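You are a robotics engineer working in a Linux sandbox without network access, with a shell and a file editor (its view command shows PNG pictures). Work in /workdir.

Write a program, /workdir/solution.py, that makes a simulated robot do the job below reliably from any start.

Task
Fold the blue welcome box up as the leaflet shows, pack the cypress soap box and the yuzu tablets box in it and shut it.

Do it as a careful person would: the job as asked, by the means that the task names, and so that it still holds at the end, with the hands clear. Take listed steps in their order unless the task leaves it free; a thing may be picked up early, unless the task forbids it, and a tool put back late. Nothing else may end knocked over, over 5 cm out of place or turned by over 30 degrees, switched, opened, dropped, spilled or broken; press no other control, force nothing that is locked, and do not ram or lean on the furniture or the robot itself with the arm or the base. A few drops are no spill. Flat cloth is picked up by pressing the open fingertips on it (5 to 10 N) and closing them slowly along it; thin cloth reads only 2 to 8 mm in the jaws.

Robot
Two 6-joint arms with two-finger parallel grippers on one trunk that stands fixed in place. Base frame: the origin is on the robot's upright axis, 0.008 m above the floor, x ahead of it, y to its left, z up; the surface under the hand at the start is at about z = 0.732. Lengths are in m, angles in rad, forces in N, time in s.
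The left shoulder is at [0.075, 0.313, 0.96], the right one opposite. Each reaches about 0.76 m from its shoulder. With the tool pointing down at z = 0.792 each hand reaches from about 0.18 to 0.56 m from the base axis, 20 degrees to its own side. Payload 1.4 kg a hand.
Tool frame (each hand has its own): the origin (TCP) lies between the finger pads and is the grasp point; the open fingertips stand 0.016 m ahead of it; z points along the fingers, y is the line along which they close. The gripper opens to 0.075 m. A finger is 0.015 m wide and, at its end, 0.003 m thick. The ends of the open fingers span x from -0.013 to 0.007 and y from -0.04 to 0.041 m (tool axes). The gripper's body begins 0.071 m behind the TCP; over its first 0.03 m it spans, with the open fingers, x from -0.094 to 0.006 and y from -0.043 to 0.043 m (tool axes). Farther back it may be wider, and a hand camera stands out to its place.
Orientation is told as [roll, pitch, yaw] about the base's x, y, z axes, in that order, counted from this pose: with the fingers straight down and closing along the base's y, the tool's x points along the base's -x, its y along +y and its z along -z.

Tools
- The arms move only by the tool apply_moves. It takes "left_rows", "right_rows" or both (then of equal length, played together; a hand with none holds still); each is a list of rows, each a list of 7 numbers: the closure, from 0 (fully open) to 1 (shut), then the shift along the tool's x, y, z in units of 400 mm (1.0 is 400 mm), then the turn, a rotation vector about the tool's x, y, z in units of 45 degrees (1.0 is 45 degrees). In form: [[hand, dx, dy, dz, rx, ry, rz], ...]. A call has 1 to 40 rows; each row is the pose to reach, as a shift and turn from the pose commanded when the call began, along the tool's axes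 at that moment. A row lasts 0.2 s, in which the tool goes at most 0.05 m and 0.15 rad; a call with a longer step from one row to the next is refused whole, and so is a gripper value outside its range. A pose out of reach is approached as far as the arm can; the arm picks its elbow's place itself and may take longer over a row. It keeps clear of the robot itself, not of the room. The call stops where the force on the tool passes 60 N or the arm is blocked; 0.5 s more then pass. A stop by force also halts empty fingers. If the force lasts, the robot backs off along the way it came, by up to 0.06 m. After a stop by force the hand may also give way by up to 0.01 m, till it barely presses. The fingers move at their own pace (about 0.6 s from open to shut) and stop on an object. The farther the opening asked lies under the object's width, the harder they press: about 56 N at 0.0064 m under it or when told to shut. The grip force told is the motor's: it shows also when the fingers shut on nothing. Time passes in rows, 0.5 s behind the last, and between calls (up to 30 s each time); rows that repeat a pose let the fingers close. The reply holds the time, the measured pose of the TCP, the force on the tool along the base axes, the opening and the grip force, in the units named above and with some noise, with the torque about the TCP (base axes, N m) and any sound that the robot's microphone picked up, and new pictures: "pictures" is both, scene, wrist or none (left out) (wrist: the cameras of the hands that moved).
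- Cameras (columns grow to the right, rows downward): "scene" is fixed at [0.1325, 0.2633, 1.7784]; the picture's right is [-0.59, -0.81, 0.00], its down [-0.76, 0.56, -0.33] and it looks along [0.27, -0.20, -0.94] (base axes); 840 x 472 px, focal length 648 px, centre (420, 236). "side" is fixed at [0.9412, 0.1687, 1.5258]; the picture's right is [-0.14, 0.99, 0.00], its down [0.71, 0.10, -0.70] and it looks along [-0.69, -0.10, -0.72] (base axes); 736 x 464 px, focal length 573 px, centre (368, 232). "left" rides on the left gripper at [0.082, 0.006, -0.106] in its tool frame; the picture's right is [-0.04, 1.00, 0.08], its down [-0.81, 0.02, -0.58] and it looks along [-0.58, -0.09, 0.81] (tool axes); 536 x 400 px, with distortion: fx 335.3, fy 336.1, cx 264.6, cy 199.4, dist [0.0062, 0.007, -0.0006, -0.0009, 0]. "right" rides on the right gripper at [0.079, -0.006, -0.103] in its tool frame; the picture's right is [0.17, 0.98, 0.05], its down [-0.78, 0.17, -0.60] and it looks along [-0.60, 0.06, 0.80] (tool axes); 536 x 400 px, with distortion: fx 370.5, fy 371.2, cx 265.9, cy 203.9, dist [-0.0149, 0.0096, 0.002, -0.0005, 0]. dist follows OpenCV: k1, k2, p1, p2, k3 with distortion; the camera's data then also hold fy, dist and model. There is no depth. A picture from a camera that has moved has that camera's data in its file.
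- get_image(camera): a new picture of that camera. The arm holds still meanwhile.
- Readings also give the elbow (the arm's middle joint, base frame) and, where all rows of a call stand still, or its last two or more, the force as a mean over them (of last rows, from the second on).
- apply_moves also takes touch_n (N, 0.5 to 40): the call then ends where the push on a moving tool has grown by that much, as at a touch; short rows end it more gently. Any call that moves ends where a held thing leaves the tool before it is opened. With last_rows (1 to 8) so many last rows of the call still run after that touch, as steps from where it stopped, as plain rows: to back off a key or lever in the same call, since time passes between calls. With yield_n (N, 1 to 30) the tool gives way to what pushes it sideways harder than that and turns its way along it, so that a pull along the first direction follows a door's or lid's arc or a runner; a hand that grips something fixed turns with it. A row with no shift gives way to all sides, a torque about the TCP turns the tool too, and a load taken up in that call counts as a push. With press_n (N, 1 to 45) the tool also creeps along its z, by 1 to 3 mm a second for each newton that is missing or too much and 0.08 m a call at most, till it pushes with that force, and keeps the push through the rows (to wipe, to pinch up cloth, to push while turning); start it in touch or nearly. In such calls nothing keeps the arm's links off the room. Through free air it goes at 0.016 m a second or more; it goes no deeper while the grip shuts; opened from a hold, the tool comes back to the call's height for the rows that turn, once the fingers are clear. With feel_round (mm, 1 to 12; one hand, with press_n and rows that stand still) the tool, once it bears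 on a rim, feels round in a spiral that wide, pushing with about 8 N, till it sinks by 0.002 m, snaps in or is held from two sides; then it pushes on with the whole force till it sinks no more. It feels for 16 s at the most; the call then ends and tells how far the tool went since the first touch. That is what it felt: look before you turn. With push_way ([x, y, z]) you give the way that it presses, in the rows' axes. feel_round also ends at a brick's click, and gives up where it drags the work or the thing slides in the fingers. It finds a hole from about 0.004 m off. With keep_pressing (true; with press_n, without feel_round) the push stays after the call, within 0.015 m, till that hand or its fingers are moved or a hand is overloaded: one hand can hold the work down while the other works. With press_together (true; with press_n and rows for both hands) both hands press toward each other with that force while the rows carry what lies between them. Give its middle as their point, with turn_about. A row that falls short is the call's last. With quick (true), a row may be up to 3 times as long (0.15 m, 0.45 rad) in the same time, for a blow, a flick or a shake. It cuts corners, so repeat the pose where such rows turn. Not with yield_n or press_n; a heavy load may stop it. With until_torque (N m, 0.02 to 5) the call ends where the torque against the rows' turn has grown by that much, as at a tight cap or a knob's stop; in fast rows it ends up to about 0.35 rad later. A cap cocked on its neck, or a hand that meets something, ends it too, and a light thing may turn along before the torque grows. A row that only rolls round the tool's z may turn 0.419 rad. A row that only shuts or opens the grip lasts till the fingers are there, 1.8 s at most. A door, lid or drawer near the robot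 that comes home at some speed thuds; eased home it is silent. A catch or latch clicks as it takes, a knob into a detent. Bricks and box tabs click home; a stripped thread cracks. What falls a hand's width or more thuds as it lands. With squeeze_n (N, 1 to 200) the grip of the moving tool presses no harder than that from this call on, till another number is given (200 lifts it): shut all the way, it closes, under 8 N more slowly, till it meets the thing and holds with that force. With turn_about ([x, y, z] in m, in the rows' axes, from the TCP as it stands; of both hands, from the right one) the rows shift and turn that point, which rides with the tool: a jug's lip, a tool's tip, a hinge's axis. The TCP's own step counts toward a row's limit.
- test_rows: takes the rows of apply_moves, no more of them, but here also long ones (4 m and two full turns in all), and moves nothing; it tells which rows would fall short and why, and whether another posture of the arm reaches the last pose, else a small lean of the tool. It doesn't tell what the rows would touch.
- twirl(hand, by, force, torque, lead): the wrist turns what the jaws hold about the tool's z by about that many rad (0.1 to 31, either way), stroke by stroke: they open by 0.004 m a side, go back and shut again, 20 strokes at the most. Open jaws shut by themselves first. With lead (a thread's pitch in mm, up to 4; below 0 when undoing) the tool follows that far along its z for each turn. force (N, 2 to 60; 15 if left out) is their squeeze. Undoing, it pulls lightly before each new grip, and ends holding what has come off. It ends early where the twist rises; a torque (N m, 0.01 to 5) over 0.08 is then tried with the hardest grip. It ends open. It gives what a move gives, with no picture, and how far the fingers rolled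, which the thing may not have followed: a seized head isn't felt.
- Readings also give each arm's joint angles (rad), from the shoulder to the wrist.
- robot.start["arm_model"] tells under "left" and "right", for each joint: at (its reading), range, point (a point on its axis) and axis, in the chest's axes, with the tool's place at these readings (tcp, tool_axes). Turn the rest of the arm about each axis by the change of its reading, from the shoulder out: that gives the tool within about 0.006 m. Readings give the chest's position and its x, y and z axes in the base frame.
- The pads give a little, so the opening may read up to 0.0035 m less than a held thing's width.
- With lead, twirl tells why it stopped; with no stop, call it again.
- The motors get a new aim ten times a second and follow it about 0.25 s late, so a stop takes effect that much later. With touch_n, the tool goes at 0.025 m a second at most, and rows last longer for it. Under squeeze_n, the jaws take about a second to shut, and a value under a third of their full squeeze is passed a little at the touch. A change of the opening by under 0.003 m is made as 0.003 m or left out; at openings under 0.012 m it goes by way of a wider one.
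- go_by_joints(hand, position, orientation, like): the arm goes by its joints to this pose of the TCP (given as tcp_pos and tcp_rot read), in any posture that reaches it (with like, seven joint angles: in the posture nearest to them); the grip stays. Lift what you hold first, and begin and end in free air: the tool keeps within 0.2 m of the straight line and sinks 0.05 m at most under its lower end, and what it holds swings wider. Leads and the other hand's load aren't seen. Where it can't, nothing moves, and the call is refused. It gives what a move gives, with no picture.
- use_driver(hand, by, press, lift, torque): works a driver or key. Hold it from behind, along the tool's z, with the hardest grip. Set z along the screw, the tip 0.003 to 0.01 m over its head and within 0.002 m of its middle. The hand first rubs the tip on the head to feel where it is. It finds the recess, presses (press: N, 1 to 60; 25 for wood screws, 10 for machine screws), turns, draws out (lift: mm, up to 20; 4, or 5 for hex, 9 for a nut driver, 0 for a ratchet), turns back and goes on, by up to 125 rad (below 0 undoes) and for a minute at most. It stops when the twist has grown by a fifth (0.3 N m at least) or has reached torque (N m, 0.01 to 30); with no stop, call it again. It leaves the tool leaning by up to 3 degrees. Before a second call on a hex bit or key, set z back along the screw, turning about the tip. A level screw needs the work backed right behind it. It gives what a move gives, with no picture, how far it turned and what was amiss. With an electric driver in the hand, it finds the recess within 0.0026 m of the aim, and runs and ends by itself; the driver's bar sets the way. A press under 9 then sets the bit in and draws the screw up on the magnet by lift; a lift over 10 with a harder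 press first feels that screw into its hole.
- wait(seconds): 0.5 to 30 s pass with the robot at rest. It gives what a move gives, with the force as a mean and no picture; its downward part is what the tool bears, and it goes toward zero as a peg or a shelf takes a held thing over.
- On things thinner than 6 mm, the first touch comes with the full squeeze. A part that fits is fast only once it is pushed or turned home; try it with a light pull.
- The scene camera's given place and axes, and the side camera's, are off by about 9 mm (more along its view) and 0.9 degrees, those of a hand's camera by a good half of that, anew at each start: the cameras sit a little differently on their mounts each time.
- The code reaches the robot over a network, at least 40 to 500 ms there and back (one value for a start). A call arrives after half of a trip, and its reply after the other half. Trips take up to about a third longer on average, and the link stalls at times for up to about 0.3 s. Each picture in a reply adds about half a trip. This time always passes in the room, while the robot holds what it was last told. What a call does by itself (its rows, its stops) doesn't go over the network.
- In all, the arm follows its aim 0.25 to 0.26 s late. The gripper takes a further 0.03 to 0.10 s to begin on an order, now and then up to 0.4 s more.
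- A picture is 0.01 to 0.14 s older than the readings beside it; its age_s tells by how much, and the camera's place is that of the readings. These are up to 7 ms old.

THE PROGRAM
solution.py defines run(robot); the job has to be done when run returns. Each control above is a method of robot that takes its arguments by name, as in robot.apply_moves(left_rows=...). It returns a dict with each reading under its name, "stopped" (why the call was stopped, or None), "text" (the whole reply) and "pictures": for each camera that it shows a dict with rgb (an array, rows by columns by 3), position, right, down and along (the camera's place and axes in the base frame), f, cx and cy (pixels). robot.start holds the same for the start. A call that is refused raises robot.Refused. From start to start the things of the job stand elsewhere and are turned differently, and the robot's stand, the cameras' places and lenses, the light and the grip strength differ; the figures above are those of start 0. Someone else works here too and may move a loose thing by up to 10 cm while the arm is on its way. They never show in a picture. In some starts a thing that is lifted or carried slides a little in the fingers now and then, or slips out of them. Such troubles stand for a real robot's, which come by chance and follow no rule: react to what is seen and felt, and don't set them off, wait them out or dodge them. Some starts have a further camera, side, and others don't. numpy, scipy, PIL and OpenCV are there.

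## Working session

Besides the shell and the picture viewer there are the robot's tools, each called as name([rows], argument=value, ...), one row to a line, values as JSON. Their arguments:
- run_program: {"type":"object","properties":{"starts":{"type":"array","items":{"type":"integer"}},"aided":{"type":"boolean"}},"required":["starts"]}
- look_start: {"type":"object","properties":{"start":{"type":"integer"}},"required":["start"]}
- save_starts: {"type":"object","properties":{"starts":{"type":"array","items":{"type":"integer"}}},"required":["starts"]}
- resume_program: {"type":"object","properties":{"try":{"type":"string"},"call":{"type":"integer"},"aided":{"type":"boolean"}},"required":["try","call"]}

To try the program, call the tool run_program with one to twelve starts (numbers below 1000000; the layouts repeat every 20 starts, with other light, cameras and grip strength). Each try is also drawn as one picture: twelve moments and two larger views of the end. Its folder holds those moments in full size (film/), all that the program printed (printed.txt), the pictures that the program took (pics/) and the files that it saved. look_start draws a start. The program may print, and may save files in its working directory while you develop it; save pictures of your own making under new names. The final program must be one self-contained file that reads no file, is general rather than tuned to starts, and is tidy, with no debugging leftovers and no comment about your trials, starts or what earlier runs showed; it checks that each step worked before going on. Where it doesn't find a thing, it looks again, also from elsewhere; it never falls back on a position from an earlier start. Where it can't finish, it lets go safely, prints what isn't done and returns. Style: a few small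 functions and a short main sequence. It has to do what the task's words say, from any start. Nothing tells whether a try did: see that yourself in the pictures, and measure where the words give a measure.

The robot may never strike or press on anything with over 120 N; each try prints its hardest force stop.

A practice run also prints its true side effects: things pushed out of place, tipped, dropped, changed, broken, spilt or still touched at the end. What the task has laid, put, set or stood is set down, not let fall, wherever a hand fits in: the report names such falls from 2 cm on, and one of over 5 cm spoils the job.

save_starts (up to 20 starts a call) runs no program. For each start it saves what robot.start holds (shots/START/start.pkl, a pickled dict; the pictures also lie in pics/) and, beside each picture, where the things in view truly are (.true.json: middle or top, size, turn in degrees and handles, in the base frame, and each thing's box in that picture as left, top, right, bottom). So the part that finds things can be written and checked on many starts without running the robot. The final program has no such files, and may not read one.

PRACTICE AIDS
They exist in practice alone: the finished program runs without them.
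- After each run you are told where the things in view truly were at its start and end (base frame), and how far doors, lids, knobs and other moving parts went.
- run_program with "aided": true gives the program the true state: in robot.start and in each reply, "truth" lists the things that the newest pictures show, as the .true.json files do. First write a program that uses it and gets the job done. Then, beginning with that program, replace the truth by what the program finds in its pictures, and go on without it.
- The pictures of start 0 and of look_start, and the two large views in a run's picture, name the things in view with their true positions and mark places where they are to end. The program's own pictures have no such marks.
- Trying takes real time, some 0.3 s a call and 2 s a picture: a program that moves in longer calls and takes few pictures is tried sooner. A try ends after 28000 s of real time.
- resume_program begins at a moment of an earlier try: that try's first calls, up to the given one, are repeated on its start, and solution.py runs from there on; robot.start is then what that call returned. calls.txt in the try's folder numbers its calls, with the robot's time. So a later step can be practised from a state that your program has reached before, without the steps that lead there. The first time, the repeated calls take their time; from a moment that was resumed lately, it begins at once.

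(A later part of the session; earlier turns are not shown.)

```bash
cd /workdir && cat src/i_shut.py src/z_main.py; cat dev/hook.py dev/mk.sh dev/do.sh dev/tr.sh
```

```text
# ---------------------------------------------------------------- shutting

def riding(panel, folds, way):
    """A waypoint whose pose is given over the flat blank, carried along with a panel."""
    return panel_poses({**TRAY, **folds})[panel] @ way[0], way[1]


def fold_wing(rig, hand):
    """Sweeps a wing round with one finger and pinches it toward the lid, which the other finger backs."""
    def way(deg, force=0., inset=0.):
        reach = np.interp(deg, (60, 130), (125, 120)) - inset
        point, normal = on('left wing', {**TRAY, 'left wing': deg}, 163, reach, -2.5)
        width = np.interp(deg, (90, 135), (60, 55.5 - point[0]))
        return at(*point, out=60, width=width, spot=(-5, -width / 2, 0), push=force * normal * (deg > now - 10))

    now = rig.folds[hand + ' wing']
    grip_front(rig, OTHER[hand])
    rig.go(hand, [shifted(way(-25), -30, 90, 30), shifted(way(-25), 0, 40, 15), way(-25)])
    for arc in ((0, 15, 30, 45), (60, 75, 90), (105, 120, 135)):
        rig.go(hand, [way(deg, np.interp(deg, (45, 105, 120, 135), (5, 3, 3, 2))) for deg in arc])
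    rig.go(hand, [way(150, 1), way(167)], hold=20)
    rig.go(hand, [way(deg, 0, 7) for deg in (145, 130, 115, 100, 80)])
    rig.go(hand, [shifted(way(80), 0, 60, 20), PARK])
    free_front(rig, OTHER[hand])


def fold_tuck(rig, hand):
    """Takes the tuck flap by its faces and turns it over."""
    def way(deg, lid=0., reach=22., width=0.):
        return riding('tuck', {'tuck': deg, 'lid': lid}, at(209 + reach, 30, 0, out=20, back=-90, width=width))

    now = rig.folds['tuck'], rig.folds['lid']
    rig.go(hand, [shifted(way(*now, 40, 50), 0, 120, 10), way(*now, 40, 50), way(*now, 22, 50)])
    rig.go(hand, way(*now, 22, 16), hold=2)
    rig.go(hand, way(*now), hold=3, squeeze_n=30)
    rig.go(hand, [way(deg, -deg / 7.5) for deg in np.linspace(now[0] + 10, 95, 8)], hold=20)
    rig.go(hand, [way(deg, (58 - deg) / 2.9) for deg in np.linspace(95, 58, 4)], hold=1)
    rig.go(hand, [way(58, 0, 22, 30)] * 3 + [way(58, 0, 70, 30), way(20, 0, 70, 30)], squeeze_n=200)


def ridge_way(lid, tuck, slack=0., down=0., ahead=0., reach=36.):
    """The open jaws astride the fold between the lid and the tuck flap, with a fingertip on each."""
    near = on('tuck', {'tuck': tuck}, 209 + reach, 10, -CARD / 2)[0] - (0, 0, CARD / 2)
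    tilt = np.interp(lid, (0, 25), (np.interp(tuck, (60, 110), (-5, 5)), 30))
    width = (near[2] + CARD / 2) / cos(tilt) + slack
    return riding('lid', {'lid': lid},
                  at(*near, out=20, back=-89 - tilt, width=width, spot=(6.5, -width / 2, 0), push=(ahead, 0, -down)))


def felt_folds(rig, hand):
    """The angles of the lid and the tuck flap, from where the fingertips touch them."""
    def bearing(tip, x, lid):
        ahead, _, up = tip - on('lid', {**TRAY, 'lid': lid}, x, 0, 0)[0]
        return 90 + np.degrees(np.arctan2(-up, -ahead) + CARD / 2 / np.hypot(up, ahead))

    arm = rig.arms[hand]
    near, far = carry(rig.own(hand, arm.tip()), [(6.5, s * arm.width / 2, 0) for s in (-1, 1)])
    lid = bearing(far, 109.5, 0)
    return lid, bearing(near, 209, lid) - lid


def lower_ridge(rig, hand):
    """Leads the lid down by its ridge till the tuck flap is in; the push sets the one's angle, the opening the other's."""
    lid, drag, pinch = 4., 0., 0.
    for _ in range(24):
        tuck = np.interp(lid, (12, 32), (105, 116))
        way = ridge_way(lid, tuck, 0, np.interp(lid, (0, 60), (5, 3)) + drag * sin(lid), 2 * sin(lid) - drag * cos(lid))
        rig.go(hand, opened(way, way[1][0] - pinch))
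        felt = felt_folds(rig, hand)
        if felt[0] > 66 or lid > 70:
            return
        if lid >= 20:
            drag, pinch = np.clip((drag, pinch) + np.subtract((lid, tuck), felt) * (.15, .3), (-2, 0), (14, 12))
        lid = np.clip(felt[0] + 13, lid, lid + np.interp(lid, (12, 20, 44, 60), (8, 6, 6, 4)))  # waits for a lid that sticks
    raise Trouble('the lid does not come down')


def lid_way(deg, force=0., width=65., tilt=0.):
    """The far fingertip on the lid."""
    point, normal = on('lid', {**TRAY, 'lid': deg}, 175.5, 10, -2)
    return at(*point, out=20, back=tilt, width=width, spot=(6.5, width / 2, 0), push=force * normal)


def hold_side(rig, hand):
    """Presses the box on the table by the top of a side wall, out of the lid's way; lightly first, in case of a miss."""
    for y in (89.5, 86.5, 92.5):
        top = at(0, y, 61, yaw=0, out=40, width=OPEN, spot=(0, -OPEN / 2, 0))
        hold(rig, hand, pushing(top, 0, 0, -9))
        if rig.trail(hand)[2] < 7:
            rig.go(hand, [pushing(top, 0, 0, -force) for force in range(12, 29, 2)])
            rig.look(hands=[OTHER[hand]])
            return
        let_go(rig, hand)
    raise Trouble('the finger does not find the top of the side wall')


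def open_lid(rig, hand):
    """Pushes a lid whose tuck flap has missed back up, and beyond, so that it stays upright."""
    def way(lid):
        edge = on('tuck', {**TRAY, 'lid': lid, 'tuck': rig.folds['tuck']}, 261, 10, 0)[0]
        return at(*edge - (3, 0, 14), out=20, push=(2, 0, 0))

    hold_side(rig, OTHER[hand])
    ways = [way(lid) for lid in np.linspace(rig.folds['lid'] + 5, -42, 12)]
    rig.go(hand, [shifted(ways[0], -30, 0, z) for z in (70, 0)])
    rig.go(hand, ways, hold=20)
    rig.go(hand, [*ways[:-6:-1], shifted(ways[-5], -90, 0, 20), PARK])
    let_go(rig, OTHER[hand])


def press_lid(rig, hand, *approach):
    """Presses the lid home, once its tuck flap is in, till its crease has set, and eases off."""
    rig.go(hand, [*approach, lid_way(90, 5)])
    rig.go(hand, lid_way(90, 12), hold=100)
    rig.go(hand, [*(lid_way(90, force) for force in range(10, -1, -2)), shifted(lid_way(90), 0, 0, 15)], step=.7)
    rig.go(hand, shifted(lid_way(90), 0, 0, 100))


def close_lid(rig, hand):
    """Brings the lid down with the tuck flap bent in, so that it passes behind the front wall."""
    hold_side(rig, OTHER[hand])
    if rig.folds['tuck'] < 40:
        fold_tuck(rig, hand)
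    else:
        rig.go(hand, shifted(ridge_way(0, 30, 35), 0, 120, 30))
    rig.go(hand, ridge_way(0, 30, 35, reach=40))
    rig.go(hand, [ridge_way(0, deg, 12, 5, 1) for deg in (60, 75, 90)])
    lower_ridge(rig, hand)
    rig.go(hand, lid_way(73, 3, 38, 28), step=1)
    rig.go(hand, lid_way(76, 4, 44, 15), step=1)
    rig.go(hand, lid_way(82, 4), step=1.5)
    press_lid(rig, hand)
    let_go(rig, OTHER[hand])


def shut(rig):
    states = [{'lid': lid, 'tuck': tuck} for lid in range(-9, 94, 3) for tuck in (0, 40, 55, 70, min(105, 178 - lid))]
    for _ in range(5):
        if rig.folds['lid'] < 20:
            for hand in HANDS:
                crease(rig, hand + ' wing', 89, 78, fold_wing, hand)
            attempt(rig, close_lid, 'right')
        elif rig.folds['lid'] < 62:
            attempt(rig, open_lid, 'right')
        else:
            attempt(rig, press_lid, 'right', shifted(lid_way(90), 0, 0, 100))
        rig.look(states)
        if rig.folds['lid'] > 86:
            return
    raise Trouble(f"the lid stands open by {90 - rig.folds['lid']:.0f} degrees")


# ---------------------------------------------------------------- the job

STEPS = [('finding the box', calibrate), ('making room', make_room), ('raising the front and back walls', raise_walls),
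         ('folding the ears in', fold_ears), ('rolling the side walls', roll_sides), ('packing', pack),
         ('shutting the lid', shut)]


def run(robot):
    rig = Rig(robot)
    for n, (_, step) in enumerate(STEPS):
        try:
            step(rig)
        except (Trouble, robot.Refused) as trouble:
            print(f"Stopped, since {trouble}. Not done: {', '.join(name for name, _ in STEPS[n:])}.")
            with suppress(Trouble, robot.Refused):
                rig.retreat()
            return
    print('The box is folded, packed and shut.')


# ================================================================ DEV HOOK
import pickle, time, glob, sys, os, traceback
np.set_printoptions(precision=1, suppress=True, linewidth=200)
TN = {'front': 'front wall', 'back': 'back wall', 'lid': 'lid', 'tuck': 'tuck flap'}
for _h in HANDS:
    TN.update({f'{_h} {a}': f'{_h} {b}' for a, b in (('front ear', 'front ear'), ('back ear', 'back ear'), ('outer', 'outer wall'), ('top', 'wall top'), ('inner', 'inner wall'), ('wing', 'lid wing'))})
SL = "slide"
KNOWN = ('time', 'left_', 'right_', 'left joints', 'right joints', 'chest', 'taken', 'stops so far')
def ints(v): return ','.join(str(int(round(x))) for x in v)
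def short(k): return ''.join(w[0] for w in k.split()) if ' ' in k else k
def xyw(m): return np.r_[m[:2, 3], to_vec(m[:3, :3])[2]]
class D:
    log, truth, n, W, rig, shown, lines, states, t0 = [], {}, 0, None, None, {}, [], {}, time.time()
def say(s, level=0):
    D.lines.append((level, D.n, s))
    with open('trace.txt', 'a') as f: f.write(f"{level} {D.n} {s}\n")
def where():
    f = sys._getframe(); o = []
    while f:
        if f.f_code.co_name not in ('where', 'note', 'call', 'play', 'go', 'view', 'run', 'attempt', 'dev_attempt', 'dev_play', 'dev_look', '<listcomp>', '<genexpr>', '<dictcomp>', 'carry_to'):
            return f'{f.f_code.co_name}+{f.f_lineno - f.f_code.co_firstlineno}'
        f = f.f_back
def tfolds(): return {'floor': D.truth.get('blue welcome box', {}).get('tilt', 0), **{k: D.truth.get('blue welcome box ' + v, {}).get('now', 0.) for k, v in TN.items()}}
def tpose(name, deg=0):
    t = D.truth.get(name)
    if t is None: return None
    m = pose(rz(t['yaw'] + deg), (*1000 * np.array(t['centre'][:2]), TABLE))
    return m if D.W is None else D.W @ m
def tbox(): return tpose('blue welcome box', 90)
class Proxy:
    def __init__(self, robot): self._r, self.start, self.Refused = robot, robot.start, robot.Refused; self.note(robot.start)
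    def note(self, reply):
        for t in reply.get('truth') or []: D.truth[t['name']] = t
        for l in reply['text'].split('\n'):
            if not l.startswith(KNOWN): say(f"! {where()} {l.replace('out of reach, approached as far as the arm can', '')[:140]}", int('left the tool' in l))
    def __getattr__(self, k):
        def call(**a):
            if k == 'apply_moves' and any(where().startswith(p) for p in PICS): a['pictures'] = 'both'
            r = getattr(self._r, k)(**a); D.n += 1; self.note(r); D.reply = r
            return r
        return call
def record(rig, kind, **k):
    D.log.append(dict(kind=kind, n=D.n, tag=where(), frame=rig.frame, place=rig.place, folds=dict(rig.folds), tbox=tbox(), tfolds=tfolds(), items={n: (tpose(n), D.truth[n]) for n in D.truth if n.endswith(('soap box', 'tablets box'))},
                      qs={h: a.q for h, a in rig.arms.items()}, ws={h: a.width for h, a in rig.arms.items()}, **k))
_play, _view, _look, _attempt, _spot, _find, _fb = Rig.play, Rig.view, Rig.look, attempt, spot_items, find_items, find_blank
def dev_play(rig, rows, options):
    last = rows[:40][-1]
    try: return _play(rig, rows, options)
    finally:
        record(rig, 'move')
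        for c, p in (D.reply.get('pictures') or {}).items():
            if c != 'side': record(rig, 'pic', cam=c, pic=p, camera=rig.scene if c == 'scene' else rig.arms[c].camera(p))
        f = tfolds(); ch = {k: v for k, v in f.items() if abs(v - D.shown.get(k, 0)) > 1.5}; D.shown.update(ch)
        e = ' '.join(f"{h[0]} {ints(rig.own(h, a.tip())[:2, 3])},{rig.own(h, a.tip())[2, 3]:.{int(where().startswith(SL))}f} e{ints((rig.own(h, a.tip()) - rig.own(h, last[h].tip))[:3, 3])}" + (f" w{a.width:.0f}" if abs(a.width - last[h].effort[0]) > 2 else '') for h, a in rig.arms.items() if h in last)
        b = xyw(inv(rig.place) @ tbox()) if D.truth and D.W is not None else [0]
        say(f"{where()} {' '.join(f'{short(k)}={v:.0f}' for k, v in ch.items())}|{'box ' + ints(b) if max(map(abs, b)) > 2.5 else ''}| {e}" + ''.join(f' {f[k] if k in f else D.reply[k]:.1f}' for k in FINE), 1)
def dev_view(rig, camera):
    v = _view(rig, camera); record(rig, 'pic', cam=camera, pic=v.pic, camera=v.camera); D.log[-1]['tag'] = sys._getframe(1).f_code.co_name + ' ' + sys._getframe(2).f_code.co_name
    return v
def dev_look(rig, *choices, hands=HANDS):
    before = rig.place, dict(rig.folds); t = time.time()
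    try: _look(rig, *choices, hands=hands)
    finally:
        record(rig, 'look', before=before, choices=choices, hands=hands); f = tfolds(); names = {k for c in choices for d in c for k in d} - {'floor'}
        if D.truth: say(f"  look {ints(xyw(rig.place))} e{ints(xyw(inv(tbox()) @ rig.place))} " + ' '.join(f'{short(k)}{f[k]:.0f}{v - f[k]:+.0f}' for k, v in rig.folds.items() if k in names or abs(v - f[k]) > (4 if ' ' not in k else 15) or abs(f[k] - D.lastf.get(k, 0)) > 4))
        else: say(f"  look {ints(xyw(rig.place))} " + ' '.join(f'{short(k)}{v:.0f}' for k, v in rig.folds.items() if k in names))
        D.lastf = f
D.lastf = {}
def snapshot(rig):
    D.states[D.n] = pickle.dumps(dict(time=D.reply.get('time'), step=D.step, W=D.W, truth=D.truth, rig={k: v for k, v in vars(rig).items() if k not in ('robot', 'arms')}, arms={h: dict(vars(a), told=tuple(a.told), lens=dict(a.lens, rgb=np.zeros((*a.lens['rgb'].shape[:2], 0)))) for h, a in rig.arms.items()}))
def dev_attempt(rig, action, *args):
    if action.__name__ == STOP: raise SystemExit
    snapshot(rig); say(f"{action.__name__} {' '.join(str(a) for a in args if isinstance(a, (str, int)))}")
    def act(*a):
        try: action(*a)
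        except Trouble as e: say(f'TROUBLE {e}'); raise
    o = _attempt(rig, act, *args)
    if ONCE: raise SystemExit
    if action.__name__ in ('put_in', 'set_aside', 'close_lid') and D.truth:
        say('  ' + ' '.join(f"{n[0]} {ints(xyw(inv(tbox()) @ tpose(n)))} z{1000 * (t['foot_top_z'][0] - D.truth['blue welcome box']['foot_top_z'][0]):.0f} t{t['tilt']}" for n, t in D.truth.items() if n.endswith(('soap box', 'tablets box'))))
    return o
def item_text(i):
    T = [tpose(n) for n in D.truth if n.endswith(('soap box', 'tablets box'))]
    e = min((xyw(inv(t) @ i.place) for t in T), key=lambda e: norm(e[:2])) if T else None
    return f"{i.score:.2f}@{ints(i.place[:2, 3])}" + (f" e{ints([*e[:2], (e[2] + 90) % 180 - 90])}" if e is not None and norm(e[:2]) < 40 else '')
def spot_items(rig, count):
    o = _spot(rig, count); say('  spot ' + ' | '.join(map(item_text, o))); return o
def find_items(view, centre, reach, *a):
    o = _find(view, centre, reach, *a)
    if reach < 200: say('  near ' + ' | '.join(map(item_text, o[:2])))
    return o
_contents = contents
def contents(rig):
    o = _contents(rig); say('  near c' + ints(100 * o)); return o
def find_blank(rig):
    _fb(rig); say(f'blank {ints(xyw(rig.place))}')
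Rig.play, Rig.view, Rig.look, attempt = dev_play, dev_view, dev_look, dev_attempt
def run(robot):
    first = 0
    try:
        if 'arm_model' in robot.start and not RESUME: rig = Rig(Proxy(robot))
        else:
            S = pickle.load(open(glob.glob(f'/workdir/runs/{RESUME[0]}*')[0] + '/states.pkl', 'rb')); s = pickle.loads(S[RESUME[1]])
            rig = Rig.__new__(Rig); rig.goal = 380.; vars(rig).update(s['rig']); rig.arms = {}; D.W, D.truth, D.n, first = s['W'], s['truth'], RESUME[1], s['step']; D.reply = robot.start; D.shown = tfolds()
            for h, v in s['arms'].items(): rig.arms[h] = Arm.__new__(Arm); vars(rig.arms[h]).update(v, told=Row(*v['told']))
            rig.robot = Proxy(robot); rig.folds.update(FIX)
            for h, a in rig.arms.items():
                if not hasattr(a, 'lens'): a.lens = rig.view(h).pic; a.eye = pose(p=(0, 0, -TIP)) @ a.bracket(a.lens)
        D.rig, D.step = rig, first
        if DO: exec(DO, {**globals(), 'rig': rig}); raise SystemExit
        for D.step in range(first, len(STEPS)):
            STEPS[D.step][1](rig)
            if D.step == 0:
                if D.truth: D.W = rig.place @ inv(tbox())
                say('cal ' + ' '.join(f'{ints(a.offsets)} m{ints(a.mount[:3, 3])}' for a in rig.arms.values()) + (f' W{ints(xyw(inv(HOME) @ D.W @ HOME))}' if D.truth else '')); snapshot(rig)
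        say('DONE')
    except Trouble as e: say(f'FAILED {e}')
    except SystemExit: say('STOP')
    except Exception: say('CRASH ' + traceback.format_exc()[-700:].replace('\n', ' // '))
    finally:
        print(D.lines[-1][2], round(time.time() - D.t0), 's')
        pickle.dump(D.states, open('states.pkl', 'wb'))
        pickle.dump(dict(log=D.log, arms={h: dict(vars(a), told=None) for h, a in D.rig.arms.items()}), open('log.pkl', 'wb'))
FIX, ONCE, FINE, DO = {}, False, (), None
#!/bin/bash
# mk.sh [python assignments: RESUME=('046_start9',120) STOP='pry' PICS=('roll_side',)]
cd /workdir; (cat src/*.py dev/hook.py; echo "RESUME, STOP, PICS = None, None, ()"; for a in "$@"; do echo "$a"; done) > solution.py; python3 -m py_compile solution.py
#!/bin/bash
# do.sh RUN call [assignments] <<< code : resumes and runs the code with rig
r=$1; n=$2; shift 2; /workdir/dev/mk.sh "RESUME=('$r',$n)" "DO=r'''$(cat)
'''" "$@"
#!/bin/bash
# tr.sh RUN [from to]: summary, or all lines between two calls
for d in /workdir/runs/$1*; do
if [ -z "$2" ]; then echo "== $(basename $d)"; grep '^0' $d/trace.txt | cut -d' ' -f2- | awk '{ if ($2=="look"||$2=="near") { $1=""; printf "%s", $0 } else printf "\n%s", $0 } END {print ""}' | sed 's/ look / > /g'
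else awk -v a=$2 -v b=$3 '$2>=a && $2<=b' $d/trace.txt | cut -d' ' -f2-; fi; done
```

```bash
cd /workdir && cat src/g_fold.py
```

```text
# ---------------------------------------------------------------- folding the tray

TRAY = {name: 0. if name.endswith(('floor', 'lid', 'tuck', 'wing')) else 89.5 for name in PANELS}
CORNER = (6.5, 0, 0)  # the fingertip's edge on the camera's side
SLANT = dict(out=25, spot=CORNER)
NOTCH = np.array([[(111, 108, 0), (.35, 1, 0)]])  # where a fingertip can push the blank, and the way out from there
WALL_FOOT = np.array([[(52, 75, CARD), (-1, 0, 0)]])
FLAP_EDGES = np.array([[(-49, 200, 0), (-1, 0, 0)], [(49, 200, 0), (1, 0, 0)], [(15, 221, 0), (0, 1, 0)]])


def cos(deg):
    return np.cos(np.radians(deg))


def sin(deg):
    return np.sin(np.radians(deg))


def on(panel, folds, *point):
    """Where a point of a panel lies at these folds, and the panel's normal."""
    m = panel_poses(folds)[panel]
    return carry(m, point), m[:3, 2]


def attempt(rig, action, *args):
    """Carries an action out and leaves both hands parked; tells whether it ran to its end."""
    try:
        action(rig, *args)
        rig.park()
        return True
    except Trouble:
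        rig.retreat()
        return False


def loose_parts(rig):
    """How the walls and the ears may stand now; while the lid is low, the box may as well rest on that."""
    folds = rig.folds
    if folds['back'] < 45:
        return [[{'back': deg, 'floor': tipped * deg} for deg in range(0, 46, 3) for tipped in (0, 1)]]
    walls = [angles(name, int(folds[name]) - 18, 102, 2) for name in ('back', 'front') if folds[name] > 45]
    ears = [angles(name, -48, 0, 6) if folds[name] < 45 else angles(name, 60, 99) for name in folds if 'ear' in name]
    return walls + ears if folds['right outer'] < 20 else []


def crease(rig, name, good, least, action, *args):
    """Repeats an action till the fold stays at a good angle; it has to keep the least one."""
    for _ in range(5):
        if rig.folds[name] >= good:
            return
        if rig.folds['right outer'] < 20:
            square(rig)
        choices = *loose_parts(rig), angles(name, int(rig.folds[name]) - 9, 108, 2)
        if attempt(rig, action, *args):
            rig.folds[name] = good + 5
        rig.look(*choices)
    if rig.folds[name] < least:
        raise Trouble(f'the {name} flap stays at only {rig.folds[name]:.0f} degrees')


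def slide(rig, choice):
    """Pushes the box by its edges, with fingertips that are kept a hair above the table, on which they would jam."""
    def edge_point(hand, edge, s, away=0.):
        return carry(rig.own(hand, between(rig.place, goal, s)), edge[0] + away * edge[1])

    def pulled(hand, edge):
        start, outside, end = (edge_point(hand, edge, *step) for step in ((0, 0), (0, 1), (1, 0)))
        return (end - start) @ (outside - start)

    def touch(hand, s, away=0.):
        x, y, z = edge_point(hand, edges[hand], s, away)
        back = np.interp(norm(HOME[:2, 3] + (x, y) - SHOULDER), (349, 650), (-15, 52))
        if choice is NOTCH:
            return at(x, y, z, yaw=0, back=max(3, back), spot=CORNER)
        return at(x, y, z, out=38, back=max(3, back), spot=CORNER) if choice is WALL_FOOT else at(x, y, z, back=back, **SLANT)

    def trails():
        return np.array([rig.trail(hand) for hand in HANDS])

    rig.frame, goal = HOME, pose(p=(rig.goal, 0 if choice is NOTCH else np.clip(rig.place[1, 3], -30, 30), TABLE))
    edges = {hand: min(choice, key=lambda edge: pulled(hand, edge)) for hand in HANDS}
    length = max(norm(edge_point(hand, edge, 1) - edge_point(hand, edge, 0)) for hand, edge in edges.items())
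    rig.go('left', *([shifted(touch(hand, 0, 12), 0, z / 3, z) for z in (80, 12, 0)] for hand in HANDS))
    rig.go('left', *(pushing(touch(hand, 0, 12), 0, 0, -6) for hand in HANDS))
    levels, lifts, end = 1 - trails()[:, 2], -1 - trails()[:, 2], 1 + 6 / length
    for step in [(0, 6)] + [(s, 0) for s in np.linspace(0, end, 2 + int(length / 8))]:
        rig.go('left', *(shifted(touch(hand, *step), 0, 0, lift) for hand, lift in zip(HANDS, lifts)))
        lifts += .8 * (levels - lifts + trails()[:, 2]) + np.maximum(norm(trails()[:, :2], axis=1) - 9, 0) / 4
    rig.go('left', *([shifted(touch(hand, end, 6), 0, z / 3, z) for z in (15, 80)] for hand in HANDS))


def square(rig):
    """Brings the box to where it is to be worked on."""
    flat = rig.folds['back'] < 8
    for _ in range(5):
        if rig.in_place(1 if flat else (1, 2, 1)):
            return
        near = rig.place[0, 3] < 270  # no hand fits between such a box and the robot
        attempt(rig, slide, FLAP_EDGES if not (flat or near) else NOTCH if rig.folds['back'] < 25 else WALL_FOOT)
        rig.look(*loose_parts(rig))
    if not rig.in_place(3):
        raise Trouble('the box does not slide into place')


def hold(rig, hand, way):
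    """Presses the box on the table."""
    touch = pushing(way, 0, 0, 0)
    rig.go(hand, [shifted(touch, 0, 50, 110), shifted(touch, 0, 0, 11)])
    rig.go(hand, [touch, way], step=6)


def let_go(rig, hand):
    rig.go(hand, [shifted(rig.here(hand), *shift) for shift in ((0, 0, 0), (0, 0, 15), (0, 50, 110))], step=25)


def flap_hold(drag=0.):
    return at(0, 170, CARD, out=40, width=OPEN, spot=CORNER, push=(drag, 0, -30))


def pry(rig, hand, x, y):
    """Starts a crease: one finger pins the floor at x, y while the other grips the flap's cut edge and levers it up."""
    def way(tilt, z, span=OPEN, force=0.):
        way = at(x, y, z, back=np.sign(x) * tilt, spot=(0, -np.sign(x) * span / 2, 0), push=(0, 0, -force))
        return opened(way, OPEN if span == OPEN else 20)

    level = -np.degrees(CARD / OPEN)
    rig.go(hand, [way(level, 110), way(level, 12)])
    rig.go(hand, [way(level, CARD), way(level, CARD, OPEN, 36)], step=4)
    rig.go(hand, way(level, CARD, 71, 36), hold=4, squeeze_n=22)
    rig.go(hand, [way(tilt, CARD, 71 - tilt ** 2 / 450, 36) for tilt in range(5, 36, 5)], hold=10)
    rig.go(hand, [way(20, CARD, 69, 30), way(20, CARD, OPEN, 30)], hold=2)
    rig.go(hand, [way(15, CARD), way(15, 40), way(0, 110)], step=15, squeeze_n=200)


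def back_way(deg, force=0.):
    """A finger behind the lid's wing; while that is low, it also bears on the wing's edge, turned away from the leaflet."""
    reach, drop = np.interp(deg, (40, 70, 90, 130, 170), (148, 145, 145, 132, 130)), np.interp(deg, (90, 130), (15, 0))
    swing = np.interp(deg, (40, 70), (20, 0))
    return at(51.5 + reach * cos(deg), 98, reach * sin(deg) - drop, out=50 - swing / 5, swing=swing,
              push=force * ry(-deg) @ (np.interp(deg, (30, 54), (-3, 0)), 0, 1))


def fold_back(rig, hand, end):
    """Swings the back wall to that angle, by the lid."""
    if rig.folds['back'] < 32:
        start, under = 14, [(160, 175, 110), (184, 160, 20), (206, 98, 18), (189, 98, 18)]
    else:
        start, under = 30, [(120, 210, 110), (160, 180, 40), (186, 98, 40)]
    hold(rig, OTHER[hand], flap_hold())
    rig.go(hand, [at(*p, out=46, swing=20) for p in ((30, 210, 140), *under)])
    rig.go(hand, [back_way(deg, 1.5) for deg in range(start, end + 1, 8)], hold=25)
    rig.go(hand, [back_way(deg) for deg in np.linspace(end, .8 * end - 42, 8)])
    rig.go(hand, [at(120, 210, rig.here(hand)[0][2, 3] + 17, out=50), at(80, 215, 150, out=45), PARK])
    let_go(rig, OTHER[hand])


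def fold_front(rig, hand):
    """Swings the front wall over, with a finger under its edge."""
    def way(deg, force=0.):
        return at(-54 - 58 * cos(deg), -50, 58 * sin(deg) - np.interp(deg, (15, 45), (12, 9)), **SLANT,
                  back=np.interp(deg, (30, 90), (18, 0)), push=(force, 0, force * cos(deg) / 2))

    hold(rig, OTHER[hand], flap_hold())
    rig.go(hand, [shifted(way(15), *shift) for shift in ((0, 120, 120), (-6, 0, 50), (-6, 0, 0))])
    rig.go(hand, [way(deg, 3) for deg in range(15, 96, 8)], flap_hold(-3), step=5)
    rig.go(hand, [at(-32, -50, 48, **SLANT, push=(4, 0, 0)), wall_way(-1, 135, 3)], step=5)
    press_home(rig, hand, -1, 149)


def wall_way(s, deg, force=0.):
    """A fingertip on the outside of the back wall (s = 1) or of the front wall."""
    return at(s * (51.5 + 46 * cos(deg) + 3 * sin(deg)), 25 if s > 0 else -50, 1.5 + 46 * sin(deg) - 1.5 * cos(deg), **SLANT,
              push=(-s * force * sin(deg), 0, force * cos(deg)))


def to_wall(s, y=25):
    behind, before = ((20, 215, 150), (150, 200, 120), (150, 130, 45), (150, y, 45)), ((-95, 0, 110), (-95, -50, 45))
    return [at(*p, **SLANT) for p in (behind if s > 0 else before)]


def press_home(rig, hand, s, deg):
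    """Presses a wall that leans inward down to that angle till its crease has set, and takes both hands away."""
    force = 4.
    for _ in range(6):
        rig.go(hand, wall_way(s, deg, force), flap_hold(4 * s), step=5, hold=3)
        force = np.clip(force + np.clip(rig.trail(hand) @ wall_way(s, deg, 1)[1][1:], -7, 7), 0, 34)
    back = [wall_way(s, deg) for deg in range(135, 110 if s > 0 else 70, -10)]
    rig.go(hand, [wall_way(s, 135, 3), *back, *to_wall(s)[::-1], PARK], flap_hold())
    let_go(rig, OTHER[hand])


def press_wall(rig, hand, s):
    """Presses a wall that stands up far over, so that it springs back to upright."""
    hold(rig, OTHER[hand], flap_hold())
    rig.go(hand, to_wall(s))
    rig.go(hand, [wall_way(s, deg, 3) for deg in range(115 if s > 0 else 75, 136, 10)], flap_hold(3 * s))
    press_home(rig, hand, s, 154)


def raise_walls(rig):
    crease(rig, 'back', 13, 9, pry, 'left', 36, 104)
    crease(rig, 'back', 32, 25, fold_back, 'left', 94)  # high enough to clear the leaflet, low enough for the next pry
    rig.goal = HOME[0, 3]
    crease(rig, 'front', 13, 9, pry, 'right', -38, 45)
    crease(rig, 'back', 60, 50, fold_back, 'left', 142)
    crease(rig, 'front', 55, 55, fold_front, 'left')
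    crease(rig, 'front', 81, 72, press_wall, 'left', -1)
    crease(rig, 'back', 80, 76, press_wall, 'left', 1)


def fold_ear(rig, hand, wall):
    """Swings an ear in from below, while the other hand's open jaws hold the floor and keep the walls upright."""
    def way(deg, force=0., reach=36.):
        point, normal = on(f'left {wall} ear', {wall: rig.folds[wall], f'left {wall} ear': deg}, s * 68, 90 + reach, -3)
        return at(*point, yaw=80, out=22, back=np.interp(deg, (0, 150), (25, 30 if s > 0 else -15)),
                  push=force * normal if deg < 90 else (0, -force, 0))

    s, start = 1 if wall == 'back' else -1, min(-35, rig.folds[f'{hand} {wall} ear'] - 28)
    hold(rig, OTHER[hand], at(4, 37, 9, out=35, back=13, width=54, spot=CORNER, push=(0, 0, -34)))
    rig.look(hands=[hand])
    rig.go(hand, [shifted(way(start), 0, 80, 100), shifted(way(start + 10, 0, 70), 0, 0, 20), way(start)])
    rig.go(hand, [way(deg, 2) for deg in (*range(-15, 136, 15), 152)], hold=20)
    rig.go(hand, [way(deg) for deg in (130, 110, 90, 70)] + [shifted(way(70), 0, 70, 60), PARK])
    let_go(rig, OTHER[hand])


def fold_ears(rig):
    for hand, wall in 2 * list(product(HANDS, ('back', 'front'))):  # the second round is for ears that were knocked back
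        crease(rig, f'{hand} {wall} ear', 78, 70, fold_ear, hand, wall)


def grip_front(rig, hand, grip=at(-53, 45, 25, out=30, back=2)):
    """Takes the front wall between the jaws, sets it upright and, if need be, the box straight."""
    wide = opened(shifted(grip, 1.5 - 45 * cos(rig.folds['front']), 0, 0), 30)
    rig.go(hand, [shifted(wide, 0, 50, 90), wide])
    rig.go(hand, opened(wide, 0), hold=3, squeeze_n=30)
    rig.go(hand, grip)
    if not rig.in_place():
        rig.frame = rig.place = HOME
        rig.go(hand, grip, step=10)
    rig.go(hand, pushing(grip, 0, 0, -10))
    rig.folds['front'] = 90.
    rig.look(hands=[OTHER[hand]])


def free_front(rig, hand):
    wide = opened(shifted(rig.here(hand), -5, 0, 0), 20)
    rig.go(hand, rig.here(hand), hold=2)
    rig.go(hand, [wide] * 3 + [shifted(wide, 0, 20, 70 - wide[0][2, 3]), shifted(wide, -30, 140, 70), PARK], squeeze_n=200)


def lift_way(deg, force=0.):
    """A finger's flank under the edge of the side flap."""
    point, normal = on('left outer', {'left outer': deg}, -30, 214.6, -1.5)
    width = np.interp(deg, (35, 85), (0, 68))
    return at(*point, yaw=0, lean=18, out=min(45, 100 - deg), width=width, spot=(6.5, -5.5 - width / 2, -22),
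              push=force * (normal + (deg < 55) * rx(90) @ normal))


def roll_way(deg, width=68.):
    """One fingertip on the inner wall as it turns over the upright outer wall, which stands between the jaws."""
    top = min(88, .85 * deg)
    point, normal = on('left inner', {'left outer': 90, 'left top': top, 'left inner': deg - top}, -30, 196, -2)
    return at(*point, yaw=0, lean=18, out=np.interp(deg, (0, 60), (10, 0)), width=width, spot=(6.5, -width / 2, 0),
              push=2.5 * normal)


def astride(y, z, width, force=0., out=0.):
    """The jaws astride a side wall, with the outer fingertip at y and z."""
    return at(-28, y, z, yaw=0, lean=18, out=out, width=width, spot=(6.5, width / 2, 0), push=(0, 0, -force))


TO_SIDE = [at(-40, 200, 130, yaw=0), astride(105, 90, 30), astride(105, 12, 30)]


def lift_side(rig, hand):
    """Gets a finger under a side flap, while the other hand lifts the box, and creases the flap."""
    grip = rig.here(OTHER[hand])
    rig.go(hand, [shifted(lift_way(12.5), 0, 40, z) for z in (80, 0)], shifted(grip, 0, 0, 36))
    rig.go(hand, lift_way(12.5), step=15)
    rig.go(hand, [lift_way(15, 1), lift_way(25, 1)], [grip, pushing(grip, 0, 0, -14)], step=10)
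    rig.go(hand, [lift_way(deg, 1) for deg in (35, 45, 55, 65, 75)], hold=5)
    rig.go(hand, [lift_way(55), shifted(lift_way(35), 0, 30, 0), shifted(lift_way(35), 0, 30, 70)])


def turn_side_over(rig, hand):
    """Turns a creased side flap up and over, whether it is still straight or has been rolled before."""
    outer = rig.folds[hand + ' outer']
    if rig.folds[hand + ' top'] + rig.folds[hand + ' inner'] < 55:
        rig.go(hand, [shifted(lift_way(15), 0, y, z) for y, z in ((40, 90), (40, 0), (0, 0))])
        rig.go(hand, [lift_way(deg, 1) for deg in (25, 35, 45, 55, 65, 75, 85, 90)])
        rig.go(hand, [roll_way(deg) for deg in range(15, 91, 15)])
        rig.go(hand, [roll_way(105), roll_way(120)])
        rig.go(hand, [roll_way(deg, width) for deg, width in np.linspace((120, 62), (135, 37), 5)])
    else:
        rig.go(hand, [astride(180, z, OPEN, out=45) for z in (110, 46 * sin(outer))])
        rig.go(hand, [astride(95 + 48 * cos(deg), 47 * sin(deg), OPEN, out=45) for deg in np.linspace(outer, 92, 4)], step=10)
        rig.go(hand, [*[astride(93, 47, 50, out=45)] * 3, astride(93, 47, 50, out=20),
                      roll_way(108, 47), roll_way(122, 43), roll_way(135, 37)], step=6)
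    rig.go(hand, [astride(96, 30, 24, 2)] * 3 + [astride(96, 14, 27, 4)], step=6, hold=3)
    if rig.trail(hand)[2] < -10:
        raise Trouble('the inner wall does not go down')


def side_states(hand):
    """How a side flap may stand: rolled, straight or sprung back."""
    sprung = [(outer, *rest) for outer in range(0, 71, 5) for rest in ((0, 0), (35, 5), (55, 18), (55, 60), (30, 62))]
    return [dict(zip((hand + ' outer', hand + ' top', hand + ' inner'), state)) for state in [(90, 90, 90)] + sprung]


def draw_down(rig, hand):
    """Pinches a rolled side and slides down it, which draws its tab into the slot."""
    rig.go(hand, astride(97, 15, 14), hold=2)
    for squeeze in (9, 13, 18):  # the lightest grip that closes the wall slides best
        if rig.arms[hand].width > 10.5:
            rig.go(hand, opened(astride(96, 15, 12), 0), hold=4, squeeze_n=squeeze)
    for force in (28, 37, 46):
        if 'click' not in rig.heard:
            rig.go(hand, opened(astride(96, 8, 12, force), 0), step=2, hold=8)
    rig.go(hand, opened(astride(96, 10, 12), 0))
    rig.go(hand, [TO_SIDE[-1]] * 2 + TO_SIDE[::-1] + [PARK], squeeze_n=200)


def roll_side(rig, hand):
    """Rolls a side flap over the ears and pinches it."""
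    rig.heard = ''
    grip_front(rig, OTHER[hand])
    if rig.folds[hand + ' outer'] < 22:
        lift_side(rig, hand)
    if rig.folds[OTHER[hand] + ' outer'] < 82:  # the ear of a leaning wall stands too high for the roll
        upright = [at(120, 210, 135, out=50), *(back_way(deg) for deg in (58, 70, 84, 97))]
        rig.go(hand, upright, hold=3)
        rig.go(hand, upright[::-1], step=15)
    rig.go(hand, PARK)
    rig.look(angles('back', 66, 96), side_states(hand), hands=[hand])
    if rig.folds['back'] < 77:
        raise Trouble('the back wall leans too far')
    turn_side_over(rig, hand)
    rig.go(hand, opened(astride(96, 15, 12), 0), hold=8, squeeze_n=50)
    if not 6 < rig.arms[hand].width < 13:
        raise Trouble('the side wall does not close up')
    draw_down(rig, hand)
    free_front(rig, OTHER[hand])


def seat(rig, hand):
    """Presses a rolled side down, so that its tab clicks home."""
    if 'click' not in rig.heard:
        rig.go(hand, TO_SIDE)
        draw_down(rig, hand)
    top = at(-10, 87, 61, back=15)
    above = [shifted(top, -20, 60, 50), shifted(top, 0, 0, 35), shifted(top, 0, 0, 9)]
    rig.go(hand, above)
    rig.go(hand, pushing(top, 0, 0, -28), step=6, hold=3)
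    rig.go(hand, [top, *above[::-1]])


def roll_sides(rig):
    for hand in ('right', 'left'):
        rig.heard, seated = '', rig.folds[hand + ' outer'] > 82
        for _ in range(6):
            if not seated:
                action = seat if rig.folds[hand + ' outer'] > 82 else roll_side
                attempt(rig, action, hand)
                rig.look(side_states(hand))
                seated = action == seat and rig.folds[hand + ' outer'] > 82 and 'click' in rig.heard
        if not seated:
            raise Trouble(f'the tab of the {hand} side has not clicked home')
    rig.folds = dict(TRAY)
```

```bash
cd /workdir && tail -n 75 runs/119_start400/calls.txt | cut -c1-200; ls runs/119_start400/pics | grep png | tail -30; cat runs/119_start400/printed.txt
```

```text
980 2224.8 s apply_moves
981 2226.1 s apply_moves
982 2226.5 s get_image
983 2227.1 s get_image
984 2231.0 s apply_moves
985 2232.9 s apply_moves
986 2234.4 s apply_moves
987 2235.9 s apply_moves
988 2241.4 s apply_moves
989 2243.3 s apply_moves
990 2246.2 s apply_moves
991 2247.9 s apply_moves
992 2251.7 s apply_moves
993 2253.1 s apply_moves
994 2253.5 s get_image
995 2254.1 s get_image
996 2254.7 s get_image
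997 2259.5 s apply_moves
998 2262.5 s apply_moves
999 2263.6 s apply_moves
1000 2264.9 s apply_moves
1001 2265.3 s get_image
1002 2266.0 s get_image
1003 2269.9 s apply_moves
1004 2271.6 s apply_moves
1005 2273.1 s apply_moves
1006 2274.6 s apply_moves
1007 2280.0 s apply_moves
1008 2281.9 s apply_moves
1009 2284.8 s apply_moves
1010 2286.6 s apply_moves
1011 2290.3 s apply_moves
1012 2291.6 s apply_moves
1013 2292.0 s get_image
1014 2292.7 s get_image
1015 2293.2 s get_image
1016 2301.6 s apply_moves
1017 2303.3 s apply_moves
1018 2306.0 s apply_moves
1019 2306.4 s get_image
1020 2307.0 s get_image
1021 2310.8 s apply_moves
1022 2312.6 s apply_moves
1023 2314.7 s apply_moves
1024 2322.8 s apply_moves
1025 2325.4 s apply_moves
1026 2328.7 s apply_moves
1027 2330.2 s apply_moves
1028 2331.8 s apply_moves
1029 2333.0 s apply_moves
1030 2334.2 s apply_moves
1031 2335.3 s apply_moves
1032 2336.4 s apply_moves
1033 2337.5 s apply_moves
1034 2338.7 s apply_moves
1035 2339.8 s apply_moves
1036 2340.9 s apply_moves
1037 2342.0 s apply_moves
1038 2343.2 s apply_moves
1039 2344.3 s apply_moves
1040 2345.4 s apply_moves
1041 2347.2 s apply_moves
1042 2349.3 s apply_moves
1043 2352.6 s apply_moves
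1044 2353.8 s apply_moves
1045 2362.7 s apply_moves
1046 2371.6 s apply_moves
1047 2376.9 s apply_moves
1048 2383.4 s apply_moves
1049 2385.0 s apply_moves
1050 2388.1 s apply_moves
1051 2391.2 s apply_moves
1052 2391.7 s get_image
1053 2392.2 s get_image
1054 2392.8 s get_image
798_scene.png
799_left.png
800_right.png
806_scene.png
807_left.png
814_scene.png
815_left.png
830_scene.png
831_left.png
832_right.png
837_scene.png
838_left.png
839_right.png
841_scene.png
842_left.png
843_right.png
844_scene.png
846_right.png
848_right.png
853_scene.png
859_scene.png
860_left.png
861_right.png
862_scene.png
864_scene.png
865_left.png
866_right.png
867_scene.png
869_left.png
871_left.png
The box is folded, packed and shut.
```

```bash
cd /workdir; cat /tmp/e.py; cat dev/ends.py; cat dev/pv.py; cat dev/sum.py; cat dev/lids.py
```

```text
exec(open('/workdir/dev/pre.py').read())
from multiprocessing import Pool
def one(d):
    pic=runpic(d+'/pics/002_scene.png'); v=View(pic,camera_pose(pic))
    place,score=search_box(v,pose(p=(340,0,TABLE)),{},280,range(-70,71,2)); fit=fit_camera(v,place,[1])
    if not fit: return d,None
    cam=place@fit[0]
    P=sorted((int(f.split('/')[-1].split('_')[0]),f.split('_')[-1][:-4]) for f in glob.glob(d+'/pics/*.png')); out=[]
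    for a,b,c in zip(P,P[1:],P[2:]):
        if c[1]=='scene' and a[1]==b[1]!='scene' and b[0]-a[0]<=3 and a[0]>250:
            v=View(runpic(d+f'/pics/{c[0]:03d}_scene.png'),cam)
            p,f,count=track_box([v],HOME,TRAY,[])
            out.append((c[0],int(count),len(v.borders(inv(p)@cam,f)[0])))
    return d[-3:],out
with Pool(2) as p:
    for r in p.map(one,sorted(glob.glob('/workdir/runs/10[356]_*'))): print(*r)
import glob,cv2,numpy as np,sys
O=[]
for d in sorted(glob.glob(f'/workdir/runs/{sys.argv[1]}_*')):
    if len(glob.glob(d+'/pics/*_right.png'))<5: continue
    f=max(glob.glob(d+'/pics/*_right.png'),key=lambda f:int(f.split('/')[-1].split('_')[0]))
    im=cv2.imread(f); c=im.astype(float); m=((c[...,0]-c[...,2])/(c.sum(2)+30)>.1).astype(np.uint8)
    n,l,s,ce=cv2.connectedComponentsWithStats(cv2.dilate(m,np.ones((5,5)))); x,y=ce[1+s[1:,4].argmax()]
    o=cv2.resize(cv2.getRectSubPix(im,(180,165),(float(x),float(y))),None,fx=2,fy=2,interpolation=cv2.INTER_CUBIC)
    o=(255*(o/255.)**.65).astype(np.uint8)[::-1,::-1].copy(); cv2.putText(o,d[-3:],(3,16),0,.6,(0,255,255),2); O.append(o)
while len(O)%4: O.append(O[0]*0)
cv2.imwrite('/workdir/v/m.png',np.vstack([np.hstack(O[i:i+4]) for i in range(0,len(O),4)]))
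# pv.py RUN n,n,.. cam x0,y0,x1,y1 scale cols
exec(open('/workdir/dev/pre.py').read())
L=load(sys.argv[1])['log']; ns=eval(sys.argv[2]+','); x0,y0,x1,y1=eval(sys.argv[4]); s=float(sys.argv[5]); O=[]
for e in L:
    if e['kind']=='pic' and e['n'] in ns and e['cam'] in sys.argv[3]:
        o=np.zeros((y1-y0,x1-x0,3),np.uint8); a=e['pic']['rgb'][y0:y1,x0:x1,::-1]; o[:a.shape[0],:a.shape[1]]=255*(a/255.)**.65
        o=cv2.resize(o,None,fx=s,fy=s,interpolation=cv2.INTER_CUBIC); cv2.putText(o,f"{e['n']} {e['tag']}",(3,14),0,.5,(0,0,255),1); O.append(o)
grid(O,int(sys.argv[6]))
# sum.py RUN..: one compact line per try, with anomalies only
import sys,glob,os,re
for d in sorted(sum((glob.glob(f'/workdir/runs/{a}*') for a in sys.argv[1:]),[]),key=lambda d:(d.split('_')[0],int(d.split('start')[1]))):
    if not os.path.exists(d+'/trace.txt'): print(os.path.basename(d),open(d+'/printed.txt').read()[-200:]); continue
    L=[l.rstrip('\n').split(' ',2)[1:] for l in open(d+'/trace.txt') if l[0]=='0']; o=[]; last=None; key=None
    for n,s in L:
        w=s.split()
        if w[0] in('blank','near') or 'heard: click' in s: continue
        if w[0] in('cal','c','y'): continue
        if w[0]=='spot':
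            if min(map(float,re.findall(r'([\d.]+)@',s)))<.6: o.append(f'[{n} {s.strip()}]')
        elif w[0]=='look':
            m=key and re.search(r' '+key+r'(-?\d+)',s)
            if m: o[idx]=o[idx].split('=')[0]+'='+m.group(1)
            e=re.search(r' e(-?\d+),(-?\d+),(-?\d+)',s); bad=[x for x in re.findall(r'([a-z]+)(-?\d+)([+-]\d+)',s) if abs(int(x[2]))>(9 if x[0] not in('rt','ri','lt','li','tuck') else 40)]
            if e and max(abs(int(x)) for x in e.groups())>3 or bad: o.append(f"[{n}{e.group(0) if e else ''} {' '.join(''.join(b) for b in bad)}]")
        elif w[0] in('!','TROUBLE','FAILED','DONE','STOP','CRASH'): o.append(f'[{n} {s[:400 if w[0]=="CRASH" else 110]}]'.replace("the arm would meet the ",""))
        else:
            h=w[1][0] if len(w)>1 else ''
            key={'pry':'back' if h=='l' else 'front','fold_back':'back','fold_front':'front','press_wall':'back' if w[-1]=='1' else 'front','fold_ear':h+w[-1][0]+'e','roll_side':h+'t','seat':h+'t','fold_wing':h+'w','close_lid':'lid'}.get(w[0])
            o.append((f'{n}:' if s==last else '')+w[0].replace('fold_','').replace('_side','').replace('_wall','')); idx=len(o)-1; last=s
    print(os.path.basename(d),' '.join(o))
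import sys,glob
exec(open('/workdir/dev/pre.py').read())
for r in sys.argv[1:]:
  for d in sorted(glob.glob(f'/workdir/runs/{r}*')):
    N={int(l.split()[1]) for l in open(d+'/trace.txt') if 'lower_ridge' in l}
    if not N: continue
    L=load(d.split('/')[-1])['log']
    E=[e for e in L if e['kind']=='move' and e['n'] in N]
    f=E[0]['tfolds']; g=L[-1]['tfolds']
    print(d[-11:], f"w {f['left wing']:.0f},{f['right wing']:.0f} lo {f['left outer']:.0f},{f['right outer']:.0f}", 'lid',ints([e['tfolds']['lid'] for e in E]),'tuckmax',ints([max(e['tfolds']['tuck'] for e in E)]),f"end {g['lid']:.1f} w {g['left wing']:.0f},{g['right wing']:.0f}")
```

```bash
cd /workdir && cat dev/pre.py && python3 - <<'E'
import glob
for r in ('400','410'):
    P=sorted((int(f.split('/')[-1].split('_')[0]),f.split('_')[-1][0]) for f in glob.glob(f'/workdir/runs/119_start{r}/pics/*.png'))
    out=[];prev=None
    for n,c in P:
        if prev is not None and n==prev+1: out[-1]+=c
        else: out.append(f'{n}{c}')
        prev=n
    print(r,' '.join(out))
E
ls runs/119_start400/film runs/119_start410/film
```

```text
import json,glob,pickle,time,sys,os
os.environ.setdefault('OMP_NUM_THREADS','1'); os.environ.setdefault('OPENBLAS_NUM_THREADS','1')
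for _f in sorted(glob.glob('/workdir/src/*.py')): exec(compile(open(_f).read(),_f,'exec'))
np.set_printoptions(precision=1,suppress=True,linewidth=200)
def shot(k):
    T={}
    for f in glob.glob(f'/workdir/shots/{k}/pics/*.true.json'):
        d=json.load(open(f)); d=d if isinstance(d,list) else d.get('things',d)
        for t in d: T[t['name']]=t
    return pickle.load(open(f'/workdir/shots/{k}/start.pkl','rb')),T
def tplace(T):
    b=T['blue welcome box']; return pose(rz(b['yaw']+90),1000*np.array(b['centre'])-[0,0,1.5])
def xyw(m): return np.r_[m[:2,3],to_vec(m[:3,:3])[2]]
def short(k): return ''.join(w[0] for w in k.split()) if ' ' in k else k
def ints(v): return ','.join(str(int(round(x))) for x in v)
def grid(O,n,path='/workdir/v/m.png'):
    O=list(O)
    while len(O)%n: O.append(O[0]*0)
    cv2.imwrite(path,np.vstack([np.hstack(O[i:i+n]) for i in range(0,len(O),n)]))
def overlay(v,place,folds,size=(480,400),box=None,reach=3,text=''):
    cam=inv(place)@v.camera; which,uv,n=v.borders(cam,folds); w2,uv2,_=v.edges(cam,folds,reach)
    if box is None:
        allp=uv if len(uv)>10 else np.array([(0,0),v.blue.shape[::-1]]); lo,hi=allp.min(0)-12,allp.max(0)+12
    else: lo,hi=np.array(box[:2]),np.array(box[2:])
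    s=min(np.array(size)/(hi-lo)); M=np.array([[s,0,-s*lo[0]],[0,s,-s*lo[1]]])
    im=cv2.warpAffine((255*(v.pic['rgb'][...,::-1]/255.)**.65).astype(np.uint8),M,size,flags=cv2.INTER_CUBIC)
    for p in uv: cv2.circle(im,tuple(np.round((p-lo)*s).astype(int).tolist()),1,(0,0,255),-1)
    for p in uv2: cv2.circle(im,tuple(np.round((p-lo)*s).astype(int).tolist()),1,(0,255,0),-1)
    cv2.putText(im,text,(3,14),0,.5,(0,255,255),1)
    return im
def load(run): return pickle.load(open((glob.glob(f'/workdir/runs/{run}') or sorted(glob.glob(f'/workdir/runs/{run}*')))[0]+'/log.pkl','rb'))
def looks(run):
    L=load(run)['log']
    for i,e in enumerate(L):
        if e['kind']=='look':
            j=max(k for k in range(i) if L[k].get('cam')=='scene')
            yield e,[View(p['pic'],p['camera']) for p in L[j:i] if p['kind']=='pic']
def runpic(f):
    d=json.load(open(f[:-4]+'.json')); d['rgb']=cv2.imread(f)[...,::-1].copy(); return d
400 0l 0r 0s 0s 2s 4l 7l 9l 12l 14l 17l 19l 22l 24l 27l 29l 32l 37r 39r 42r 44r 47r 49r 52r 54r 57r 59r 62r 64r 67s 69slrsr 75r 78r 89slr 94slr 106slr 121slr 133slr 148slr 161slr 186slr 197slr 208slr 221slr 232slr 246slr 257slr 271slr 283slr 301slr 305lr 320slr 324lr 341slr 345lr 363slr 367lr 384slr 388lr 400slr 404lr 421slr 425lr 445slr 449lr 463slr 467lr 484slr 488lr 501slr 505lr 521slr 525lr 539slr 543lr 559slr 563lr 583slr 587lr 600slr 604lr 620slr 624lr 637slr 641lr 646sl 653slr 657lr 662sl 669slr 673lr 689slr 693lr 698sl 705slr 709lr 714sr 721slr 725lr 730sr 737slr 741lr 746sl 753slr 757lr 764sr 774sr 791slr 798slr 806sl 814sl 830slr 837slr 841slrs 846r 848r 853s 859slrs 864slrs 869l 871l 1013s 1019slrs 1027sl 1039slr 1046sr 1058slr 1064sr 1097slr
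410 0l 0r 0s 0s 2s 4l 7l 9l 12l 14l 17l 19l 22l 24l 27l 29l 32l 37r 39r 42r 44r 47r 49r 52r 54r 57r 59r 62r 64r 67s 69slr 73sr 76r 79r 90slr 95slr 122slr 134slr 147slr 163slr 174slr 185slr 197slr 216slr 220lr 238slr 242lr 247sl 255slr 259lr 264sl 271slr 275lr 280sr 287slr 291lr 296sr 303slr 307lr 314sr 324sr 343slr 350slr 357sl 365sl 384slr 391slr 395slrs 400r 402r 407s 413slrs 418slrs 423l 425l 429slrs 434slrs 439l 441l 724slrs 729slrs 734l 736l 1017slrs 1022slrs 1027l 1029l 1187slrs 1192slrs 1197l 1199l 1478slrs 1483slrs 1488l 1490l 1769slrs 1774slrs 1779l 1781l 2059slrs
runs/119_start400/film:
00_0s.png
01_248s.png
02_742s.png
03_1132s.png
04_1426s.png
05_1646s.png
06_1841s.png
07_1917s.png
08_1958s.png
09_2201s.png
10_2292s.png
11_2393s.png

runs/119_start410/film:
00_0s.png
01_452s.png
02_765s.png
03_994s.png
04_1375s.png
05_1822s.png
06_2083s.png
07_2451s.png
08_2549s.png
09_2985s.png
10_3321s.png
11_3435s.png
```

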